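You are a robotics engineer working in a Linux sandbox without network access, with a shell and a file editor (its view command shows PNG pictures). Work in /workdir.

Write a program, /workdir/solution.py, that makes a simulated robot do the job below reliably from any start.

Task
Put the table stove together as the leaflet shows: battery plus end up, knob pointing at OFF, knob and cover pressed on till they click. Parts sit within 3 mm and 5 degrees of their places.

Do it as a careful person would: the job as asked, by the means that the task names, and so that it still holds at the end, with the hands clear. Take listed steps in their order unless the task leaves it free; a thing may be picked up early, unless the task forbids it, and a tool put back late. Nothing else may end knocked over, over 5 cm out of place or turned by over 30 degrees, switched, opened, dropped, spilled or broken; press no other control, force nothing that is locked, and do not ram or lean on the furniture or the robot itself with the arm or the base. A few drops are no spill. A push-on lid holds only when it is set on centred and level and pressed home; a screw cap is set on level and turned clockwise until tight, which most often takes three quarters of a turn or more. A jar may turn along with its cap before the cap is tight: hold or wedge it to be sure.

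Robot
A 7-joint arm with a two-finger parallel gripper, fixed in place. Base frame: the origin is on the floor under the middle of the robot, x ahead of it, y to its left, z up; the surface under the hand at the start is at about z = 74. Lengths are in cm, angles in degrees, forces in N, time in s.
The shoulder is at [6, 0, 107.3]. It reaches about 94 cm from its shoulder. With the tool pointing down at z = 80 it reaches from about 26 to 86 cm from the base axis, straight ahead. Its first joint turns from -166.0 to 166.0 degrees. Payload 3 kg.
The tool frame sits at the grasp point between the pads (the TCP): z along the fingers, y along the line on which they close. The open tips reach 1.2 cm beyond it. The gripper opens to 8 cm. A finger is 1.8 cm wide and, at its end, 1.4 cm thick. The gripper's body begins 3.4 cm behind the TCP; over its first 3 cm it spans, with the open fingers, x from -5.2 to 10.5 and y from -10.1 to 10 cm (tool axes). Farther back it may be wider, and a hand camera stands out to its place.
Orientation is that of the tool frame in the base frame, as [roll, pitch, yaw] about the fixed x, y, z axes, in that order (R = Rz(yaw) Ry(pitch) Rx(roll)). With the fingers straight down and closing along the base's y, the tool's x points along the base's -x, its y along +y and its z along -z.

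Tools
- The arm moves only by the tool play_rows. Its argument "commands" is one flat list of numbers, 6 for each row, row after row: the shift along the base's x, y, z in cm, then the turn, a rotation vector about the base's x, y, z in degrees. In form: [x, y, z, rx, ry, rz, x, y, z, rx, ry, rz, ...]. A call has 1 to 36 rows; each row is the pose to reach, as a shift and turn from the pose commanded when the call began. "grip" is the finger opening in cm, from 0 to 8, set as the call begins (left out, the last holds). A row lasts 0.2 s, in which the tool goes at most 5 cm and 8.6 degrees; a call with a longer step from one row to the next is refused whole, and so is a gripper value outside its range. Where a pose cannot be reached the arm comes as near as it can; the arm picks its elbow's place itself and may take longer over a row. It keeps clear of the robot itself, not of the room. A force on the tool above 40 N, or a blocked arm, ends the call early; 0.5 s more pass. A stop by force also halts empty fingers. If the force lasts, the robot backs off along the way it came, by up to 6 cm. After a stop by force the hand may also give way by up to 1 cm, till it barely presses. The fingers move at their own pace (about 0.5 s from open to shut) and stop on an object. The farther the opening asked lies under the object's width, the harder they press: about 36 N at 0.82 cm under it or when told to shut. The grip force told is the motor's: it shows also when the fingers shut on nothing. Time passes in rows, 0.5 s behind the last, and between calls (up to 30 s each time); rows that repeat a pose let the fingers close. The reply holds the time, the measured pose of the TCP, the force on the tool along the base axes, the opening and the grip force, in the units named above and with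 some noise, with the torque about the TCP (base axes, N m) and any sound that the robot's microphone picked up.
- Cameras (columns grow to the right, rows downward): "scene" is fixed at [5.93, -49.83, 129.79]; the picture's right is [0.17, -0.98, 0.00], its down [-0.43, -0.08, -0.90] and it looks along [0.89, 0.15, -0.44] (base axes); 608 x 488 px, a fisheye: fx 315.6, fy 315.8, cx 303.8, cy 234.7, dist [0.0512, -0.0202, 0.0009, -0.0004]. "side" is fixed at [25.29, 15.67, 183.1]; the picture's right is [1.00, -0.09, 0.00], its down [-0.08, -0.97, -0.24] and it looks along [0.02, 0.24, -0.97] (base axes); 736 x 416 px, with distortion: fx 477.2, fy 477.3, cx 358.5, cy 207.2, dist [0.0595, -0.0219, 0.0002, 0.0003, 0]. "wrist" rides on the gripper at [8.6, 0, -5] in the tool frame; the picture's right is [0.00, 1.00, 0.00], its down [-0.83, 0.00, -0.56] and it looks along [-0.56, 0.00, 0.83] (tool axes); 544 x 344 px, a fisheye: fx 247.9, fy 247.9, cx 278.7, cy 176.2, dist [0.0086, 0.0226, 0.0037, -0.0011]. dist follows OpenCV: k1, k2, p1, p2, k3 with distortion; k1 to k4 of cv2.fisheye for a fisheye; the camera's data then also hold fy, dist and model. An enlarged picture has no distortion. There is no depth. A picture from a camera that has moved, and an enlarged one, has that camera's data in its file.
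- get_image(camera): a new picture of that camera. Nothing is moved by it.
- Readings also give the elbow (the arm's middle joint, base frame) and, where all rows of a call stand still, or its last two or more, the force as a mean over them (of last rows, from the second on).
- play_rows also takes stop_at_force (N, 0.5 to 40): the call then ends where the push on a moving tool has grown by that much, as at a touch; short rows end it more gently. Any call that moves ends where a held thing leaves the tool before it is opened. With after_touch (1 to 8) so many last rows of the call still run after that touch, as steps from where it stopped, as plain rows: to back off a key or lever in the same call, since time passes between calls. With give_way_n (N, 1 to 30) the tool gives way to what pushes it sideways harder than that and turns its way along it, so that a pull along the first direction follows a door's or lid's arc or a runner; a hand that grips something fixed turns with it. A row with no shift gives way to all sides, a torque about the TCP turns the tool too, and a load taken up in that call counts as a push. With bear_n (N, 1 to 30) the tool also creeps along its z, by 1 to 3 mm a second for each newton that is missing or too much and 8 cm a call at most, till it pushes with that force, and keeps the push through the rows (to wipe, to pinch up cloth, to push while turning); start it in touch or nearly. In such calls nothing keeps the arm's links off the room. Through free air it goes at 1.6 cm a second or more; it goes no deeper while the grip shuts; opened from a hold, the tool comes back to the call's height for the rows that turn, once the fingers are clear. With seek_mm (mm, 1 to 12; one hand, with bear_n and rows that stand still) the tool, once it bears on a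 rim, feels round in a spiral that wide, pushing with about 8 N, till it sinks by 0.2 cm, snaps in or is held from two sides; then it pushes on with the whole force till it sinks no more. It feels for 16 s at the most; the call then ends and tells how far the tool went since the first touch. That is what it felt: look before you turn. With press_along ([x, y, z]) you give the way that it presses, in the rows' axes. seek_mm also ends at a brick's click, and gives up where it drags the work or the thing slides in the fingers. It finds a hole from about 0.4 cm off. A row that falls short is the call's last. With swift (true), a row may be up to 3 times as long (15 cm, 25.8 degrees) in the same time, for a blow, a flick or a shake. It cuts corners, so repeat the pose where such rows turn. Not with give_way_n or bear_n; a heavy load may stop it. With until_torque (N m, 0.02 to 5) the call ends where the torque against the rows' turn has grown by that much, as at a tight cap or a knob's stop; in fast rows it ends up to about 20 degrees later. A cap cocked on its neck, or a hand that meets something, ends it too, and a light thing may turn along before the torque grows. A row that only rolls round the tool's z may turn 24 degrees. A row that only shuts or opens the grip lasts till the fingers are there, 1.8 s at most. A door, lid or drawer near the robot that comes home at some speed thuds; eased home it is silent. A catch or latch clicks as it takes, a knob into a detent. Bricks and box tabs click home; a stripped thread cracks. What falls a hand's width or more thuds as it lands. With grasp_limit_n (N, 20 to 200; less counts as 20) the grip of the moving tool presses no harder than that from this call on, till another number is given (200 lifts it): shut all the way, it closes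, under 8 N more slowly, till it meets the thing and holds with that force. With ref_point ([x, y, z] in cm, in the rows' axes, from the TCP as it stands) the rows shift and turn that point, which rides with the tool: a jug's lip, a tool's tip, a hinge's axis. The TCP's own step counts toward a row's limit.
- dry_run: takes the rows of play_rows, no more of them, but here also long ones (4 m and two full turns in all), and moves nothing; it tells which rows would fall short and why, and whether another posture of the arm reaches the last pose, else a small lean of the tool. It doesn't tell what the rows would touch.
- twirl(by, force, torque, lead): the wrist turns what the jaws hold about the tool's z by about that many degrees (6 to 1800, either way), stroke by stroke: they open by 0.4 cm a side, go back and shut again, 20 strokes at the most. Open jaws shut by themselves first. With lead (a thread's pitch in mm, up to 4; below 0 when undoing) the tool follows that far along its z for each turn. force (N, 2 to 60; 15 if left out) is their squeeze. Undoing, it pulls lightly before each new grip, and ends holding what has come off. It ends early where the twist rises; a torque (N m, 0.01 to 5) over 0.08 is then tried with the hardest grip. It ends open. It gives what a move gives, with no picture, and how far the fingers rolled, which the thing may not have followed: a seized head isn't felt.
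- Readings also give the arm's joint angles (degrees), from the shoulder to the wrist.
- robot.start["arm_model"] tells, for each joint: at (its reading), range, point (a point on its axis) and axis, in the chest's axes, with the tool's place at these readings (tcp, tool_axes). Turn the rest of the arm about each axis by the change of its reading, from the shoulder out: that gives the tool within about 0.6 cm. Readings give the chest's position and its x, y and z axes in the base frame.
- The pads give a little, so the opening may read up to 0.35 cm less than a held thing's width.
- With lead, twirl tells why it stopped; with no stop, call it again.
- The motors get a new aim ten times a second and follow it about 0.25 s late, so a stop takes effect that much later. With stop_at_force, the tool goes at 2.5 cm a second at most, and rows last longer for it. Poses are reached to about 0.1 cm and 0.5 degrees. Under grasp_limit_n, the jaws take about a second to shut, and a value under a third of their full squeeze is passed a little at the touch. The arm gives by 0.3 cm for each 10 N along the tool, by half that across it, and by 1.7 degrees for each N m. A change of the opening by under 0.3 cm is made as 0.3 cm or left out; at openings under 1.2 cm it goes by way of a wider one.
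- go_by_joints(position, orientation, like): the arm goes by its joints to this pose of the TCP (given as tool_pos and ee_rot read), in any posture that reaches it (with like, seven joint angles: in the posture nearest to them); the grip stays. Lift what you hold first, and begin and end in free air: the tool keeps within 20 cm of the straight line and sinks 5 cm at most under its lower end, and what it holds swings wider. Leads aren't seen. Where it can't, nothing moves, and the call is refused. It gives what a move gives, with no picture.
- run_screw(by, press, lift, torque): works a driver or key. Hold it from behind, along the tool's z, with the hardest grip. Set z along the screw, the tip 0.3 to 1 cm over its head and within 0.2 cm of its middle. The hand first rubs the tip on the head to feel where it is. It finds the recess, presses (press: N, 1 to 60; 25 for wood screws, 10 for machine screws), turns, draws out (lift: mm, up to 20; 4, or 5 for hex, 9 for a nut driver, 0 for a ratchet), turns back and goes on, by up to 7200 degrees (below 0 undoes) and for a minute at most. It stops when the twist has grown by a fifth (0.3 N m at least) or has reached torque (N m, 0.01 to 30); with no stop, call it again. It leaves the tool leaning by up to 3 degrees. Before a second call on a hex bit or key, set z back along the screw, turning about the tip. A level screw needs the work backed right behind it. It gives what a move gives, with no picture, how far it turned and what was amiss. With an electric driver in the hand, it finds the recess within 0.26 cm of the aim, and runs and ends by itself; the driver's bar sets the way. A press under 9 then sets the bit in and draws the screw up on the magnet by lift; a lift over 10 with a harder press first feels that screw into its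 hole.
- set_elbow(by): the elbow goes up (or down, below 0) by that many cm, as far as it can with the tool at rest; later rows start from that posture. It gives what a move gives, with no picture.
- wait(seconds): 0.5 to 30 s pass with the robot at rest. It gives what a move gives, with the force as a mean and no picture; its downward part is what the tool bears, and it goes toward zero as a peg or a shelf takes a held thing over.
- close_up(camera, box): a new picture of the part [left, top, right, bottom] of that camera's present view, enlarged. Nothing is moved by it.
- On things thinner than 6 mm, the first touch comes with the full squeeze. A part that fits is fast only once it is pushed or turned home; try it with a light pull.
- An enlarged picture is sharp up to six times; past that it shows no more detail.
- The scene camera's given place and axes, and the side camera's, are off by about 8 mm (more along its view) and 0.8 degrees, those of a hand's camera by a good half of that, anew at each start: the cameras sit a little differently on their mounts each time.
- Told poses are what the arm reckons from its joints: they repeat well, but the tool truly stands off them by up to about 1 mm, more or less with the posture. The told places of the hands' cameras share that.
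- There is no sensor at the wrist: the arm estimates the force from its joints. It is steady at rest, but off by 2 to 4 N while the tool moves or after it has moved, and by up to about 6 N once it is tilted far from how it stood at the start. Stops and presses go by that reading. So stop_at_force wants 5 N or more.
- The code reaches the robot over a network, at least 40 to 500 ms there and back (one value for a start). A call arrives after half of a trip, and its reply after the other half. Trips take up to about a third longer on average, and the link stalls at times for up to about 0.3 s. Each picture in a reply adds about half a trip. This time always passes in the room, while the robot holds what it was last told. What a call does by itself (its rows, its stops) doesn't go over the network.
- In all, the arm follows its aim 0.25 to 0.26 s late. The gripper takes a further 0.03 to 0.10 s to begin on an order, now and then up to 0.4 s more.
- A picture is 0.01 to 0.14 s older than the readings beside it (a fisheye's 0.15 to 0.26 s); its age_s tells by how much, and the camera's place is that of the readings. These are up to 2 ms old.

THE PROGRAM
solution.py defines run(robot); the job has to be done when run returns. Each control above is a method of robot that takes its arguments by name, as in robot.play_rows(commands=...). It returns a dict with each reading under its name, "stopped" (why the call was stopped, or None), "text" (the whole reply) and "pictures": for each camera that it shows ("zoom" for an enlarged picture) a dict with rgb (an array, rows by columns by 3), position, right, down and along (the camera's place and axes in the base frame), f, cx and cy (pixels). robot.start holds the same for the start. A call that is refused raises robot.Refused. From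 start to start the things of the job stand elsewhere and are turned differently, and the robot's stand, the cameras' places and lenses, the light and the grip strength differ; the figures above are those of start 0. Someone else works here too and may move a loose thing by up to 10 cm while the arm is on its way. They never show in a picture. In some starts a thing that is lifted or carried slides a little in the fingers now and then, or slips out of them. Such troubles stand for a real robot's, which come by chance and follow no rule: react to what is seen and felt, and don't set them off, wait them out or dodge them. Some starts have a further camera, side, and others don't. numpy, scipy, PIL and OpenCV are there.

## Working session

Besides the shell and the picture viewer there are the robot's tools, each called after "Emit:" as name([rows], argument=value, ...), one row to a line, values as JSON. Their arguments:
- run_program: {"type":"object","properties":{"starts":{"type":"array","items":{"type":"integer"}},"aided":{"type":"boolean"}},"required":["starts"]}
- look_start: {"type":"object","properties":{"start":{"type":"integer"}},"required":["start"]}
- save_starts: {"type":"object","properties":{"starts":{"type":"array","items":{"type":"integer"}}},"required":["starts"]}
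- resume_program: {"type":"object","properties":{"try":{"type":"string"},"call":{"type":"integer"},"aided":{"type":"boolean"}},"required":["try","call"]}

Start 0 reads:
t: 0.0
tool_pos: [41.88, 33.56, 101.58]
ee_rot: [-180.0, 0.0, -180.0]
force: [0.0, 0.0, 0.0]
wrist_torque: [0.0, 0.0, 0.0]
gripper_width: 8.0
grip_force: 0.0
joint angles: [42.5, -5.7, 0.6, 133.9, 0.0, 51.8, 43.0]
elbow: [9.7, 3.49, 139.62]
chest position: [-0.01, -0.02, 107.3]
chest axes: [[1.0, 0.0, 0.0], [0.0, 1.0, 0.0], [0.0, 0.0, 1.0]]
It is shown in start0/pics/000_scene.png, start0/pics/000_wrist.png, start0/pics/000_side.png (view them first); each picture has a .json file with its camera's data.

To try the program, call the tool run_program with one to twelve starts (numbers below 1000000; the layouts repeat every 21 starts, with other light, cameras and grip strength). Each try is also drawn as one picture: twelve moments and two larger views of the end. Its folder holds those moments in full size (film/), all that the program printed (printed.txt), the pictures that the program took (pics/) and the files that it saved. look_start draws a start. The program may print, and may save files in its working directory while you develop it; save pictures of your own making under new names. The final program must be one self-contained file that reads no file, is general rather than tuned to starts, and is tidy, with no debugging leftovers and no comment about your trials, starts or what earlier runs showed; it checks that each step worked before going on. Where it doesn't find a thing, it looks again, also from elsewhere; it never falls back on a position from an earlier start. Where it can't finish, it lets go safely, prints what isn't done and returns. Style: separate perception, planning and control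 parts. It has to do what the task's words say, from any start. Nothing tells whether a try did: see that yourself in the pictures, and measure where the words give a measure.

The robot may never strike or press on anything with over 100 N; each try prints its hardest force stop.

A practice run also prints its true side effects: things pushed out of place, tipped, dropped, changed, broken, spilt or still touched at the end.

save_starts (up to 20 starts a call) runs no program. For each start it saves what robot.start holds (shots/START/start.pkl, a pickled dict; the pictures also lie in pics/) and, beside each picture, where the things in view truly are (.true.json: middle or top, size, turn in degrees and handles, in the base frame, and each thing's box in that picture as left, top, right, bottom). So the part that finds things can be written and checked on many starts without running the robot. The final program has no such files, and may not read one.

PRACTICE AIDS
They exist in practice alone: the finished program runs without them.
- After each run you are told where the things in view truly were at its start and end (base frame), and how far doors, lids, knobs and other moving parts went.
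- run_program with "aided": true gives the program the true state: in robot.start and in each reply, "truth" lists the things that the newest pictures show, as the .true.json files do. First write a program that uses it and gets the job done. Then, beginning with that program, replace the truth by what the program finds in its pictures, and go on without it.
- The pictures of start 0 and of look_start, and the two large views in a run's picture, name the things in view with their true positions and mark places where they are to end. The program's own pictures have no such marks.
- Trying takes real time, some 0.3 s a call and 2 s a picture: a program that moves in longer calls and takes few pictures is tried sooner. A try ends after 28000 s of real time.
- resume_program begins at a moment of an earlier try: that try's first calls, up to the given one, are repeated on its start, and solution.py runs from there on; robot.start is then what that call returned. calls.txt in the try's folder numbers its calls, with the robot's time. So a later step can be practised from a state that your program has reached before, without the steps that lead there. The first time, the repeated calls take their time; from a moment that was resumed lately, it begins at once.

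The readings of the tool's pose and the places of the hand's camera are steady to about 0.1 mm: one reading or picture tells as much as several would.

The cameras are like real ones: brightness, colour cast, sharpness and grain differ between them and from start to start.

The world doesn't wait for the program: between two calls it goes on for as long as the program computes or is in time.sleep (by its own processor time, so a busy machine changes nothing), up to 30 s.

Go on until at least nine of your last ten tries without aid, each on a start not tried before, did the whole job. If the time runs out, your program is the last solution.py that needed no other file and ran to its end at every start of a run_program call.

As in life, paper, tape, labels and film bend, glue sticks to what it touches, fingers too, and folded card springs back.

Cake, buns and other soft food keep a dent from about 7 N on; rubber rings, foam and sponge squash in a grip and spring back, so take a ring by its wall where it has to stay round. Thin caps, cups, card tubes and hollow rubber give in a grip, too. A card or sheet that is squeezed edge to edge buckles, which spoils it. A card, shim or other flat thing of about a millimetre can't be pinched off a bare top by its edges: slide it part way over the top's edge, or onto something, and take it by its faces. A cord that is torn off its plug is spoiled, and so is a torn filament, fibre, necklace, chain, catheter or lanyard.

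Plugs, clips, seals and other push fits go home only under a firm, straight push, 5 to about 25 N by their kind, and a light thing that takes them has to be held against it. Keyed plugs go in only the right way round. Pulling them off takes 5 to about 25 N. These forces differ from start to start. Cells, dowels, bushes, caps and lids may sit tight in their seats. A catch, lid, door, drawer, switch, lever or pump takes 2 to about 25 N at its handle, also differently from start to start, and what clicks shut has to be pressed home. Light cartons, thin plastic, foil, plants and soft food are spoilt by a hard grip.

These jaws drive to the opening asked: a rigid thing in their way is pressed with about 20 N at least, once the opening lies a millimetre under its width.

```bash
cd /workdir; ls -laR . | head -60; for f in start0/pics/*.json; do echo $f; cat $f; echo; done; nproc; free -g; python3 -V
```

```text
.:
total 16
drwxr-xr-x  4 agent agent 4096 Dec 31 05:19 .
drwxr-xr-x 22 root  root  4096 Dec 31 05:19 ..
drwxr-xr-x  2 agent agent 4096 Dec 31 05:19 pics
drwxr-xr-x  3 agent agent 4096 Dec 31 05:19 start0

./pics:
total 8
drwxr-xr-x 2 agent agent 4096 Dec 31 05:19 .
drwxr-xr-x 4 agent agent 4096 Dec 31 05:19 ..

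./start0:
total 12
drwxr-xr-x 3 agent agent 4096 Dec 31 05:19 .
drwxr-xr-x 4 agent agent 4096 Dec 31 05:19 ..
drwxr-xr-x 2 agent agent 4096 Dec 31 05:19 pics

./start0/pics:
total 1004
drwxr-xr-x 2 agent agent   4096 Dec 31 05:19 .
drwxr-xr-x 3 agent agent   4096 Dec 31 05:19 ..
-rw-r--r-- 1 agent agent    271 Jan  1  1970 000_scene.json
-rw-r--r-- 1 agent agent 346967 Jan  1  1970 000_scene.png
-rw-r--r-- 1 agent agent    271 Jan  1  1970 000_side.json
-rw-r--r-- 1 agent agent 382141 Jan  1  1970 000_side.png
-rw-r--r-- 1 agent agent    270 Jan  1  1970 000_wrist.json
-rw-r--r-- 1 agent agent 270860 Jan  1  1970 000_wrist.png
start0/pics/000_scene.json
{"position": [5.93, -49.83, 129.79], "right": [0.1723, -0.985, 0.0], "down": [-0.4324, -0.0757, -0.8985], "along": [0.8851, 0.1548, -0.439], "f": 315.6, "cx": 303.8, "cy": 234.7, "fy": 315.8, "dist": [0.0512, -0.0202, 0.0009, -0.0004], "model": "fisheye", "age_s": 0.251}
start0/pics/000_side.json
{"position": [25.29, 15.67, 183.1], "right": [0.9962, -0.087, 0.0], "down": [-0.0844, -0.966, -0.2444], "along": [0.0213, 0.2435, -0.9697], "f": 477.2, "cx": 358.5, "cy": 207.2, "fy": 477.3, "dist": [0.0595, -0.0219, 0.0002, 0.0003, 0], "model": "radial", "age_s": 0.112}
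start0/pics/000_wrist.json
{"position": [33.44, 33.54, 106.51], "right": [-0.0012, 1.0, -0.0019], "down": [0.8268, 0.0021, 0.5626], "along": [0.5626, -0.0008, -0.8268], "f": 247.9, "cx": 278.7, "cy": 176.2, "fy": 247.9, "dist": [0.0086, 0.0226, 0.0037, -0.0011], "model": "fisheye", "age_s": 0.18}
2
               total        used        free      shared  buff/cache   available
Mem:               3           0           3           0           0           3
Swap:              0           0           0
Python 3.13.15
```

View /workdir/start0/pics/000_scene.png

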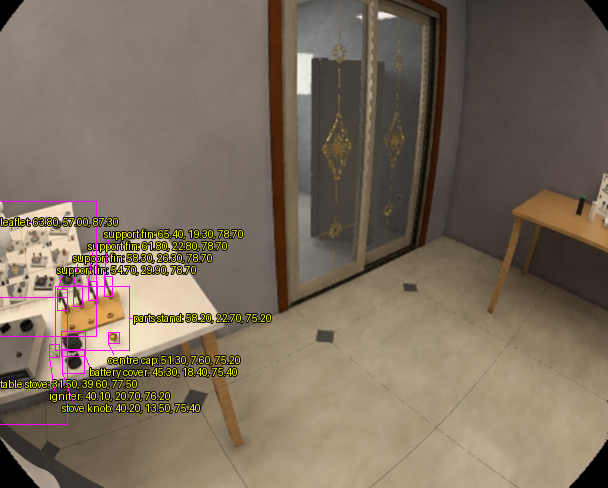

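View /workdir/start0/pics/000_wrist.png

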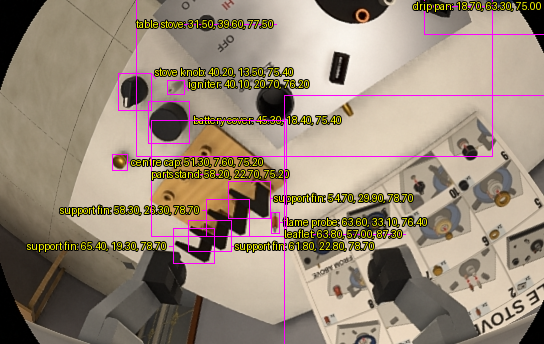

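View /workdir/start0/pics/000_side.png

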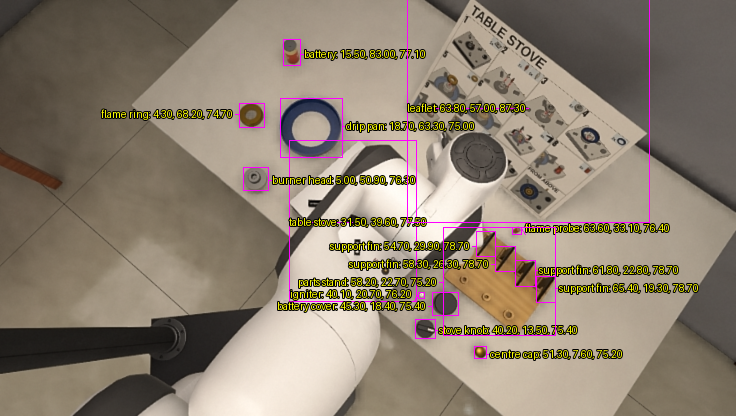

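Emit:
save_starts(starts=[0,1,2,3,4,5,6,7,8,9,10,11])

```text
shots/0: start.pkl, pics/000_scene.true.json, pics/000_wrist.true.json, pics/000_side.true.json
shots/1: start.pkl, pics/000_scene.true.json, pics/000_wrist.true.json, pics/000_side.true.json
shots/2: start.pkl, pics/000_scene.true.json, pics/000_wrist.true.json, pics/000_side.true.json
shots/3: start.pkl, pics/000_scene.true.json, pics/000_wrist.true.json, pics/000_side.true.json
shots/4: start.pkl, pics/000_scene.true.json, pics/000_wrist.true.json, pics/000_side.true.json
shots/5: start.pkl, pics/000_scene.true.json, pics/000_wrist.true.json, pics/000_side.true.json
shots/6: start.pkl, pics/000_scene.true.json, pics/000_wrist.true.json, pics/000_side.true.json
shots/7: start.pkl, pics/000_scene.true.json, pics/000_wrist.true.json, pics/000_side.true.json
shots/8: start.pkl, pics/000_scene.true.json, pics/000_wrist.true.json, pics/000_side.true.json
shots/9: start.pkl, pics/000_scene.true.json, pics/000_wrist.true.json, pics/000_side.true.json
shots/10: start.pkl, pics/000_scene.true.json, pics/000_wrist.true.json, pics/000_side.true.json
shots/11: start.pkl, pics/000_scene.true.json, pics/000_wrist.true.json, pics/000_side.true.json
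```

```bash
cd /workdir; ls -R shots | head -40; cat shots/0/pics/*side.true.json; pip list 2>/dev/null
```

```text
shots:
0
1
10
11
2
3
4
5
6
7
8
9

shots/0:
pics
start.pkl

shots/0/pics:
000_scene.json
000_scene.png
000_scene.true.json
000_side.json
000_side.png
000_side.true.json
000_wrist.json
000_wrist.png
000_wrist.true.json

shots/1:
pics
start.pkl

shots/1/pics:
000_scene.json
000_scene.png
000_scene.true.json
000_side.json
000_side.png
000_side.true.json
{"time_s": 0.0, "things": [{"name": "table stove", "centre": [31.5, 39.6, 77.5], "size": [30.0, 24.6, 7.0], "yaw": -52.0, "tilt": 0, "foot_top_z": [74.0, 81.0], "box": [289, 140, 416, 301]}, {"name": "igniter", "centre": [40.1, 20.7, 76.2], "size": [1.2, 1.2, 4.5], "yaw": 52.0, "tilt": 0, "foot_top_z": [74.0, 78.5], "box": [418, 292, 424, 298]}, {"name": "flame probe", "centre": [63.6, 33.1, 76.4], "size": [1.2, 1.2, 4.8], "yaw": -123.0, "tilt": 0, "foot_top_z": [74.0, 78.8], "box": [512, 227, 521, 234]}, {"name": "burner head", "centre": [5.0, 50.9, 76.3], "size": [5.4, 5.4, 4.6], "yaw": 6.0, "tilt": 0, "foot_top_z": [74.0, 78.6], "box": [243, 167, 268, 190]}, {"name": "flame ring", "centre": [4.3, 68.2, 74.7], "size": [5.8, 5.8, 1.3], "yaw": 175.0, "tilt": 0, "foot_top_z": [74.0, 75.3], "box": [239, 103, 264, 127]}, {"name": "centre cap", "centre": [51.3, 7.6, 75.2], "size": [2.4, 2.4, 2.4], "yaw": -39.0, "tilt": 0, "foot_top_z": [74.0, 76.3], "box": [474, 346, 486, 358]}, {"name": "drip pan", "centre": [18.7, 63.3, 75.0], "size": [14.9, 14.9, 2.0], "yaw": -43.0, "tilt": 0, "foot_top_z": [74.0, 76.0], "box": [280, 98, 342, 157]}, {"name": "support fin", "centre": [54.7, 29.9, 78.7], "size": [6.6, 0.5, 7.4], "yaw": 45.0, "tilt": 0, "foot_top_z": [75.0, 82.4], "box": [476, 231, 495, 256]}, {"name": "support fin",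 "centre": [58.3, 26.3, 78.7], "size": [6.6, 0.5, 7.4], "yaw": 45.0, "tilt": 0, "foot_top_z": [75.0, 82.4], "box": [495, 246, 515, 271]}, {"name": "support fin", "centre": [61.8, 22.8, 78.7], "size": [6.6, 0.5, 7.4], "yaw": 45.0, "tilt": 0, "foot_top_z": [75.0, 82.4], "box": [515, 260, 535, 286]}, {"name": "support fin", "centre": [65.4, 19.3, 78.7], "size": [6.6, 0.5, 7.4], "yaw": 45.0, "tilt": 0, "foot_top_z": [75.0, 82.4], "box": [536, 276, 555, 302]}, {"name": "battery", "centre": [15.5, 83.0, 77.1], "size": [3.3, 3.3, 6.2], "yaw": -170.0, "tilt": 0, "foot_top_z": [74.0, 80.1], "box": [283, 39, 300, 65]}, {"name": "battery cover", "centre": [45.3, 18.4, 75.4], "size": [5.0, 5.0, 2.9], "yaw": 140.0, "tilt": 0, "foot_top_z": [74.0, 76.9], "box": [432, 292, 458, 315]}, {"name": "stove knob", "centre": [40.2, 13.5, 75.4], "size": [4.0, 4.0, 2.8], "yaw": -111.0, "tilt": 0, "foot_top_z": [74.0, 76.8], "box": [415, 319, 435, 338]}, {"name": "parts stand", "centre": [58.2, 22.7, 75.2], "size": [20.0, 15.0, 2.4], "yaw": -45.0, "tilt": 0, "foot_top_z": [74.0, 76.4], "box": [443, 227, 555, 335]}, {"name": "leaflet", "centre": [63.8, 57.0, 87.3], "size": [42.0, 19.3, 26.5], "yaw": -49.0, "tilt": 0, "foot_top_z": [74.0, 100.5], "box": [407, -5, 649, 222]}]}
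```

Emit:
save_starts(starts=[12,13,14,15,16,17,18,19,20])

```text
shots/12: start.pkl, pics/000_scene.true.json, pics/000_wrist.true.json, pics/000_side.true.json
shots/13: start.pkl, pics/000_scene.true.json, pics/000_wrist.true.json, pics/000_side.true.json
shots/14: start.pkl, pics/000_scene.true.json, pics/000_wrist.true.json, pics/000_side.true.json
shots/15: start.pkl, pics/000_scene.true.json, pics/000_wrist.true.json, pics/000_side.true.json
shots/16: start.pkl, pics/000_scene.true.json, pics/000_wrist.true.json, pics/000_side.true.json
shots/17: start.pkl, pics/000_scene.true.json, pics/000_wrist.true.json, pics/000_side.true.json
shots/18: start.pkl, pics/000_scene.true.json, pics/000_wrist.true.json, pics/000_side.true.json
shots/19: start.pkl, pics/000_scene.true.json, pics/000_wrist.true.json, pics/000_side.true.json
shots/20: start.pkl, pics/000_scene.true.json, pics/000_wrist.true.json, pics/000_side.true.json
```

```bash
cd /workdir; mkdir -p tmp; python3 - <<'E'
import json,glob,pickle,cv2,numpy as np
for s in range(21):
    st=pickle.load(open(f'shots/{s}/start.pkl','rb'))
    print(s,st['tool_pos'],st['ee_rot'],st['chest position'],st['joint angles'], st['arm_model']['point'][0])
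    for c,p in st['pictures'].items():
        print('    ',c,p['rgb'].shape,p['position'],p['along'],p['f'],p['cx'],p['cy'],p.get('model'),p.get('dist'))
for cam in ['side','wrist','scene']:
  for k in range(0,21,6):
    ims=[]
    for s in range(k,k+6):
        if s<21:
            im=cv2.imread(f'shots/{s}/pics/000_{cam}.png'); cv2.putText(im,str(s),(5,25),0,1,(0,0,255),2)
            if ims: im=cv2.resize(im,ims[0].shape[1::-1])
        else: im=np.zeros_like(ims[0])
        ims.append(im)
    cv2.imwrite(f'tmp/{cam}{k}.png',np.vstack([np.hstack(ims[i:i+2]) for i in (0,2,4)]))
E
```

```text
0 [41.88, 33.56, 101.58] [-180.0, 0.0, -180.0] [-0.01, -0.02, 107.3] [42.5, -5.7, 0.6, 133.9, 0.0, 51.8, 43.0] [6.0, 0.0, 0.0]
     scene (488, 608, 3) [  5.93 -49.83 129.79] [ 0.8851  0.1548 -0.439 ] 315.6 303.8 234.7 fisheye [ 0.0512 -0.0202  0.0009 -0.0004]
     wrist (344, 544, 3) [ 33.44  33.54 106.51] [ 5.626e-01 -8.000e-04 -8.268e-01] 247.9 278.7 176.2 fisheye [ 0.0086  0.0226  0.0037 -0.0011]
     side (416, 736, 3) [ 25.29  15.67 183.1 ] [ 0.0213  0.2435 -0.9697] 477.2 358.5 207.2 radial [ 0.0595 -0.0219  0.0002  0.0003  0.    ]
1 [35.64, 35.37, 107.47] [180.0, 0.0, 180.0] [-0.0, -0.01, 107.31] [49.8, -14.8, 0.2, 134.4, 0.1, 60.4, 50.0] [6.0, 0.0, 0.0]
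     scene (488, 608, 3) [ 21.56 -49.3  145.61] [-0.4236  0.6656 -0.6144] 315.6 303.8 234.7 fisheye [ 0.0512 -0.0202  0.0009 -0.0004]
     wrist (344, 544, 3) [ 27.06  35.26 112.41] [ 5.636e-01  2.000e-04 -8.261e-01] 247.9 278.7 176.2 fisheye [ 0.0086  0.0226  0.0037 -0.0011]
     side (416, 736, 3) [ 37.21  29.22 185.59] [ 0.0776  0.155  -0.9849] 437.4 358.5 207.2 radial [ 0.0595 -0.0219  0.0002  0.0003  0.    ]
2 [18.83, 41.7, 105.85] [-179.9, 0.0, 179.9] [-0.01, 0.01, 107.32] [71.6, -18.3, 1.2, 140.2, 0.5, 58.2, 72.6] [6.0, 0.0, 0.0]
     scene (488, 608, 3) [ 40.66 -49.48 129.57] [ 0.6298  0.4971 -0.5969] 315.6 303.8 234.7 fisheye [ 0.0512 -0.0202  0.0009 -0.0004]
     wrist (344, 544, 3) [ 10.36  41.84 110.81] [ 0.5635 -0.0021 -0.8261] 247.9 278.7 176.2 fisheye [ 0.0086  0.0226  0.0037 -0.0011]
     side (416, 736, 3) [ 39.16  -1.54 177.76] [-0.0723  0.3668 -0.9275] 473.3 358.5 207.2 radial [ 0.0595 -0.0219  0.0002  0.0003  0.    ]
3 [35.96, 11.53, 109.11] [180.0, 0.0, -179.9] [-0.01, 0.01, 107.29] [56.8, -50.0, -30.4, 153.0, -23.7, 74.1, 43.0] [6.0, 0.0, 0.0]
     scene (488, 608, 3) [  5.34  64.38 145.48] [ 0.3319 -0.5904 -0.7357] 315.6 303.8 234.7 fisheye [ 0.0512 -0.0202  0.0009 -0.0004]
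     wrist (344, 544, 3) [ 27.47  11.43 114.07] [ 5.620e-01  6.000e-04 -8.271e-01] 247.9 278.7 176.2 fisheye [ 0.0086  0.0226  0.0037 -0.0011]
     side (416, 736, 3) [ 49.64  48.28 181.42] [-0.2063 -0.1311 -0.9697] 462.0 358.5 207.2 radial [ 0.0595 -0.0219  0.0002  0.0003  0.    ]
4 [48.07, 18.14, 105.74] [-180.0, -0.1, -180.0] [0.0, 0.0, 107.3] [23.2, -14.4, 0.2, 136.6, 0.0, 57.8, 23.4] [6.0, 0.0, 0.0]
     scene (488, 608, 3) [ 39.26 -64.46 145.73] [-0.7025  0.5128 -0.4935] 315.6 303.8 234.7 fisheye [ 0.0512 -0.0202  0.0009 -0.0004]
     wrist (344, 544, 3) [ 39.38  18.31 110.68] [ 0.562  -0.0034 -0.8271] 247.9 278.7 176.2 fisheye [ 0.0086  0.0226  0.0037 -0.0011]
     side (416, 736, 3) [ 68.14  43.51 217.1 ] [-0.2522 -0.0953 -0.963 ] 555.9 358.5 207.2 radial [ 0.0595 -0.0219  0.0002  0.0003  0.    ]
5 [39.33, 0.05, 109.77] [-180.0, 0.0, -180.0] [0.0, -0.01, 107.3] [3.8, -40.6, -3.2, 151.7, -2.3, 68.9, 2.1] [6.0, 0.0, 0.0]
     scene (488, 608, 3) [ 22.01  50.11 129.21] [ 0.0075  0.1081 -0.9941] 315.6 303.8 234.7 fisheye [ 0.0512 -0.0202  0.0009 -0.0004]
     wrist (344, 544, 3) [ 30.86   0.18 114.67] [ 5.629e-01  1.000e-04 -8.266e-01] 247.9 278.7 176.2 fisheye [ 0.0086  0.0226  0.0037 -0.0011]
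     side (416, 736, 3) [ 14.8   39.66 183.19] [ 0.2222  0.0393 -0.9742] 367.9 358.5 207.2 radial [ 0.0595 -0.0219  0.0002  0.0003  0.    ]
6 [39.27, 7.92, 107.98] [-179.9, 0.1, -179.8] [-0.0, 0.0, 107.3] [16.0, -38.1, -2.3, 152.8, -1.7, 65.1, 14.7] [6.0, 0.0, 0.0]
     scene (488, 608, 3) [ 22.05  65.05 145.21] [ 0.0452  0.0475 -0.9978] 315.6 303.8 234.7 fisheye [ 0.0512 -0.0202  0.0009 -0.0004]
     wrist (344, 544, 3) [ 30.48   7.76 112.85] [ 5.651e-01 -4.000e-04 -8.251e-01] 247.9 278.7 176.2 fisheye [ 0.0086  0.0226  0.0037 -0.0011]
     side (416, 736, 3) [  7.95  50.05 179.7 ] [ 0.3216 -0.0702 -0.9443] 377.9 358.5 207.2 radial [ 0.0595 -0.0219  0.0002  0.0003  0.    ]
7 [39.25, 37.69, 108.51] [-180.0, 0.0, -180.0] [-0.01, -0.01, 107.3] [47.1, -8.3, 1.4, 126.0, 0.2, 62.2, 48.4] [6.0, 0.0, 0.0]
     scene (488, 608, 3) [ 39.84 -49.33 129.47] [-0.1554  0.6439 -0.7491] 315.6 303.8 234.7 fisheye [ 0.0512 -0.0202  0.0009 -0.0004]
     wrist (344, 544, 3) [ 30.42  37.75 113.4 ] [ 5.616e-01 -4.000e-04 -8.274e-01] 247.9 278.7 176.2 fisheye [ 0.0086  0.0226  0.0037 -0.0011]
     side (416, 736, 3) [ 26.36 -21.88 182.79] [ 0.1944  0.1976 -0.9608] 446.2 358.5 207.2 radial [ 0.0595 -0.0219  0.0002  0.0003  0.    ]
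8 [48.75, -10.69, 107.58] [-180.0, 0.0, -179.9] [0.0, 0.01, 107.29] [-10.6, -18.6, -3.2, 137.9, -1.2, 60.7, -13.2] [6.0, 0.0, 0.0]
     scene (488, 608, 3) [ 40.69  49.34 145.84] [ 0.6644 -0.6325 -0.3982] 315.6 303.8 234.7 fisheye [ 0.0512 -0.0202  0.0009 -0.0004]
     wrist (344, 544, 3) [ 40.21 -10.94 112.48] [ 5.624e-01  6.000e-04 -8.268e-01] 247.9 278.7 176.2 fisheye [ 0.0086  0.0226  0.0037 -0.0011]
     side (416, 736, 3) [ 61.73  45.67 178.29] [-0.1802 -0.2938 -0.9387] 447.2 358.5 207.2 radial [ 0.0595 -0.0219  0.0002  0.0003  0.    ]
9 [31.96, 45.91, 107.86] [-180.0, 0.0, -180.0] [0.01, -0.01, 107.29] [59.1, -3.7, 1.4, 121.8, 0.1, 61.9, 60.4] [6.0, 0.0, 0.0]
     scene (488, 608, 3) [  5.59  64.27 129.79] [ 0.5596 -0.7019 -0.4407] 315.6 303.8 234.7 fisheye [ 0.0512 -0.0202  0.0009 -0.0004]
     wrist (344, 544, 3) [ 23.3   45.78 112.8 ] [ 5.614e-01 -4.000e-04 -8.276e-01] 247.9 278.7 176.2 fisheye [ 0.0086  0.0226  0.0037 -0.0011]
     side (416, 736, 3) [ 64.18  50.48 176.2 ] [-0.3544 -0.0506 -0.9337] 431.7 358.5 207.2 radial [ 0.0595 -0.0219  0.0002  0.0003  0.    ]
10 [40.27, 8.03, 109.55] [180.0, 0.1, 180.0] [-0.0, -0.0, 107.3] [12.5, -36.5, 0.5, 149.5, 0.4, 67.0, 12.9] [6.0, 0.0, 0.0]
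     scene (488, 608, 3) [ 40.53 -49.68 145.41] [ 0.5115  0.3059 -0.803 ] 315.6 303.8 234.7 fisheye [ 0.0512 -0.0202  0.0009 -0.0004]
     wrist (344, 544, 3) [ 31.73   7.81 114.47] [ 0.563  -0.0013 -0.8265] 247.9 278.7 176.2 fisheye [ 0.0086  0.0226  0.0037 -0.0011]
     side (416, 736, 3) [ 11.02  34.61 182.31] [ 0.1981  0.0851 -0.9765] 341.1 358.5 207.2 radial [ 0.0595 -0.0219  0.0002  0.0003  0.    ]
11 [24.8, 38.16, 101.76] [-180.0, 0.0, 180.0] [-0.0, 0.0, 107.29] [63.6, -17.1, 0.2, 145.7, 0.1, 51.4, 63.7] [6.0, 0.0, 0.0]
     scene (488, 608, 3) [ 40.49 -49.6  145.42] [ 0.4691  0.382  -0.7962] 315.6 303.8 234.7 fisheye [ 0.0512 -0.0202  0.0009 -0.0004]
     wrist (344, 544, 3) [ 16.09  38.37 106.63] [ 0.5623  0.0013 -0.8269] 247.9 278.7 176.2 fisheye [ 0.0086  0.0226  0.0037 -0.0011]
     side (416, 736, 3) [ 36.3   12.97 179.31] [-0.0419  0.3403 -0.9394] 408.5 358.5 207.2 radial [ 0.0595 -0.0219  0.0002  0.0003  0.    ]
12 [30.54, 45.57, 109.25] [180.0, 0.0, -179.9] [-0.0, 0.02, 107.29] [60.4, -6.0, 1.2, 122.4, 0.1, 63.6, 61.5] [6.0, 0.0, 0.0]
     scene (488, 608, 3) [  5.96 -49.96 145.78] [ 0.9162  0.0403 -0.3987] 315.6 303.8 234.7 fisheye [ 0.0512 -0.0202  0.0009 -0.0004]
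     wrist (344, 544, 3) [ 22.07  45.33 113.84] [ 5.623e-01  6.000e-04 -8.269e-01] 247.9 278.7 176.2 fisheye [ 0.0086  0.0226  0.0037 -0.0011]
     side (416, 736, 3) [ 16.42   1.72 217.68] [ 0.2467  0.0979 -0.9641] 555.9 358.5 207.2 radial [ 0.0595 -0.0219  0.0002  0.0003  0.    ]
13 [5.64, 52.18, 102.23] [179.9, 0.0, -180.0] [-0.0, -0.02, 107.28] [87.9, -1.3, 2.5, 127.7, 0.1, 53.5, 90.3] [6.0, 0.0, 0.0]
     scene (488, 608, 3) [ 40.03  64.2  129.53] [ 0.0223 -0.7688 -0.639 ] 315.6 303.8 234.7 fisheye [ 0.0512 -0.0202  0.0009 -0.0004]
     wrist (344, 544, 3) [ -3.17  52.16 107.17] [ 0.5614  0.001  -0.8275] 247.9 278.7 176.2 fisheye [ 0.0086  0.0226  0.0037 -0.0011]
     side (416, 736, 3) [ 37.24  14.72 186.46] [-0.0242  0.2904 -0.9566] 483.3 358.5 207.2 radial [ 0.0595 -0.0219  0.0002  0.0003  0.    ]
14 [35.92, 32.62, 109.95] [179.9, 0.1, 180.0] [0.01, 0.01, 107.29] [47.2, -19.5, 0.2, 135.1, 0.1, 64.2, 47.4] [6.0, 0.0, 0.0]
     scene (488, 608, 3) [ 22.35  65.23 129.29] [ 0.3306  0.2129 -0.9194] 315.6 303.8 234.7 fisheye [ 0.0512 -0.0202  0.0009 -0.0004]
     wrist (344, 544, 3) [ 27.21  32.49 114.91] [ 0.5635  0.0011 -0.8261] 247.9 278.7 176.2 fisheye [ 0.0086  0.0226  0.0037 -0.0011]
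     side (416, 736, 3) [ 11.71  20.61 217.05] [ 0.2079  0.186  -0.9603] 555.9 358.5 207.2 radial [ 0.0595 -0.0219  0.0002  0.0003  0.    ]
15 [42.47, 23.39, 109.75] [-179.9, 0.1, -180.0] [0.02, 0.02, 107.29] [15.3, -21.9, 15.9, 136.8, 6.3, 64.5, 27.4] [6.0, 0.0, 0.0]
     scene (488, 608, 3) [ 39.34 -64.47 145.59] [-0.6296  0.5108 -0.5853] 315.6 303.8 234.7 fisheye [ 0.0512 -0.0202  0.0009 -0.0004]
     wrist (344, 544, 3) [ 34.05  23.43 114.66] [ 0.5638 -0.0034 -0.8259] 247.9 278.7 176.2 fisheye [ 0.0086  0.0226  0.0037 -0.0011]
     side (416, 736, 3) [ 52.08  51.92 183.46] [-0.2092 -0.1201 -0.9705] 546.5 358.5 207.2 radial [ 0.0595 -0.0219  0.0002  0.0003  0.    ]
16 [50.87, 3.62, 101.68] [-180.0, 0.0, 180.0] [0.01, -0.01, 107.3] [3.6, -12.7, 1.0, 141.4, 0.3, 51.3, 4.4] [6.0, 0.0, 0.0]
     scene (488, 608, 3) [ 22.21  50.21 145.25] [ 0.2085  0.1948 -0.9584] 315.6 303.8 234.7 fisheye [ 0.0512 -0.0202  0.0009 -0.0004]
     wrist (344, 544, 3) [ 42.38   3.48 106.6 ] [ 5.645e-01  5.000e-04 -8.254e-01] 247.9 278.7 176.2 fisheye [ 0.0086  0.0226  0.0037 -0.0011]
     side (416, 736, 3) [ 43.6    4.71 180.59] [-0.0242  0.2881 -0.9573] 413.5 358.5 207.2 radial [ 0.0595 -0.0219  0.0002  0.0003  0.    ]
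17 [38.54, 29.56, 110.51] [179.8, 0.0, 180.0] [0.01, 0.03, 107.3] [41.8, -20.3, 0.4, 135.1, 0.3, 65.1, 42.1] [6.0, 0.0, 0.0]
     scene (488, 608, 3) [  4.9   64.89 145.21] [-0.103  -0.108  -0.9888] 315.6 303.8 234.7 fisheye [ 0.0512 -0.0202  0.0009 -0.0004]
     wrist (344, 544, 3) [ 29.8   29.41 115.42] [ 0.5626  0.001  -0.8267] 247.9 278.7 176.2 fisheye [ 0.0086  0.0226  0.0037 -0.0011]
     side (416, 736, 3) [  2.18  -3.75 213.07] [ 0.229   0.3107 -0.9225] 555.9 358.5 207.2 radial [ 0.0595 -0.0219  0.0002  0.0003  0.    ]
18 [20.38, 39.4, 106.85] [179.9, 0.0, -179.9] [-0.01, -0.0, 107.31] [68.7, -22.1, 1.2, 142.2, 0.5, 59.8, 69.5] [6.0, 0.0, 0.0]
     scene (488, 608, 3) [ 40.63 -49.32 145.82] [ 0.6066  0.6514 -0.4558] 315.6 303.8 234.7 fisheye [ 0.0512 -0.0202  0.0009 -0.0004]
     wrist (344, 544, 3) [ 11.58  39.42 111.81] [ 0.5639 -0.     -0.8259] 247.9 278.7 176.2 fisheye [ 0.0086  0.0226  0.0037 -0.0011]
     side (416, 736, 3) [  1.88  13.13 214.37] [ 0.1948  0.2041 -0.9594] 555.9 358.5 207.2 radial [ 0.0595 -0.0219  0.0002  0.0003  0.    ]
19 [2.62, 50.19, 107.87] [180.0, 0.1, -179.8] [-0.0, 0.01, 107.3] [52.6, -10.3, 39.6, 126.4, 7.4, 61.7, 88.0] [6.0, 0.0, 0.0]
     scene (488, 608, 3) [ 22.28  49.9  129.25] [ 0.2746 -0.0976 -0.9566] 315.6 303.8 234.7 fisheye [ 0.0512 -0.0202  0.0009 -0.0004]
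     wrist (344, 544, 3) [ -6.19  50.26 112.8 ] [ 0.5621  0.0025 -0.8271] 247.9 278.7 176.2 fisheye [ 0.0086  0.0226  0.0037 -0.0011]
     side (416, 736, 3) [ 15.45  32.1  184.5 ] [ 0.277   0.1737 -0.945 ] 555.9 358.5 207.2 radial [ 0.0595 -0.0219  0.0002  0.0003  0.    ]
20 [8.04, 48.04, 103.76] [-180.0, 0.0, 179.8] [0.0, 0.0, 107.3] [65.8, -9.8, 21.2, 134.2, 4.3, 55.0, 84.5] [6.0, 0.0, 0.0]
     scene (488, 608, 3) [ 39.35 -64.31 145.85] [-0.6159  0.6622 -0.4268] 315.6 303.8 234.7 fisheye [ 0.0512 -0.0202  0.0009 -0.0004]
     wrist (344, 544, 3) [ -0.39  48.09 108.68] [ 0.5635 -0.0017 -0.8261] 247.9 278.7 176.2 fisheye [ 0.0086  0.0226  0.0037 -0.0011]
     side (416, 736, 3) [ -6.35  42.2  186.35] [ 0.275  -0.0037 -0.9614] 422.0 358.5 207.2 radial [ 0.0595 -0.0219  0.0002  0.0003  0.    ]
```

View /workdir/tmp/side0.png

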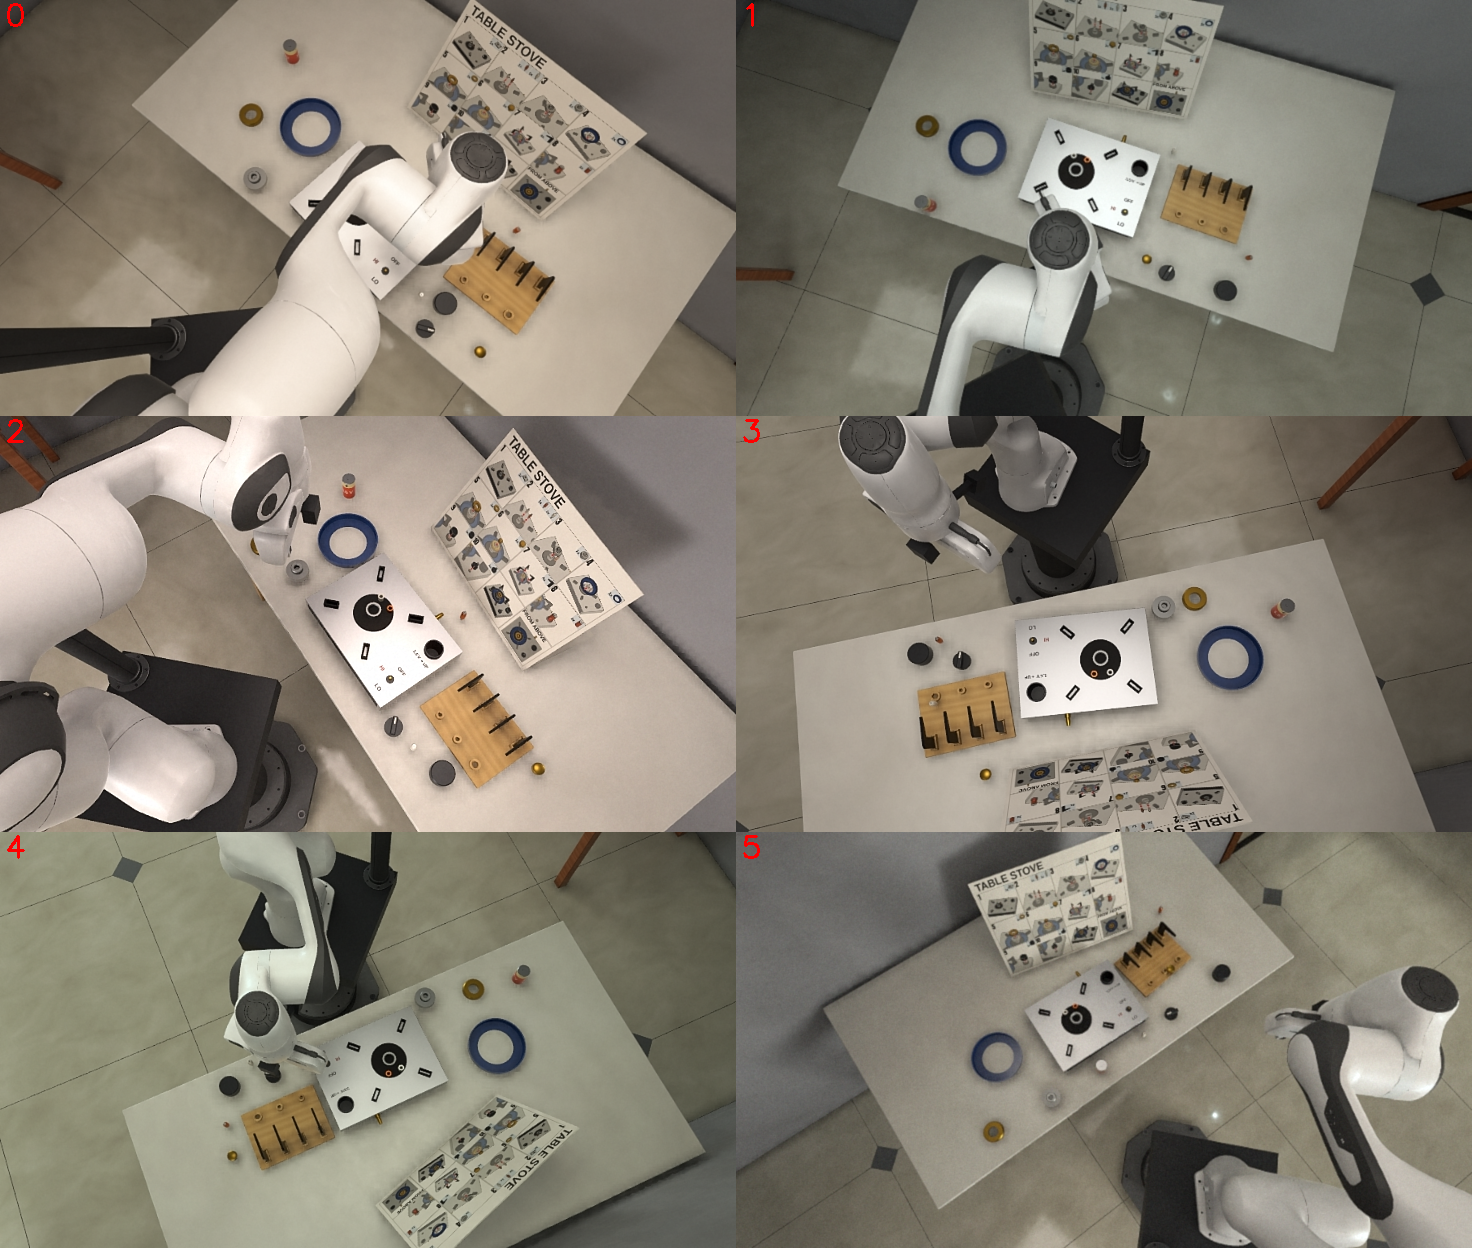

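Emit:
look_start(start=1)

```text
t: 0.0
tool_pos: [35.64, 35.37, 107.47]
ee_rot: [180.0, 0.0, 180.0]
force: [0.0, 0.0, 0.0]
wrist_torque: [0.0, 0.0, 0.0]
gripper_width: 7.99
grip_force: 0.0
joint angles: [49.8, -14.8, 0.2, 134.4, 0.1, 60.4, 50.0]
elbow: [5.9, -0.09, 140.0]
chest position: [-0.0, -0.01, 107.31]
chest axes: [[1.0, 0.0, 0.0], [0.0, 1.0, 0.0], [0.0, 0.0, 1.0]]
pictures: runs/003_start1/pics/000_scene.png, runs/003_start1/pics/000_wrist.png, runs/003_start1/pics/000_side.png
```

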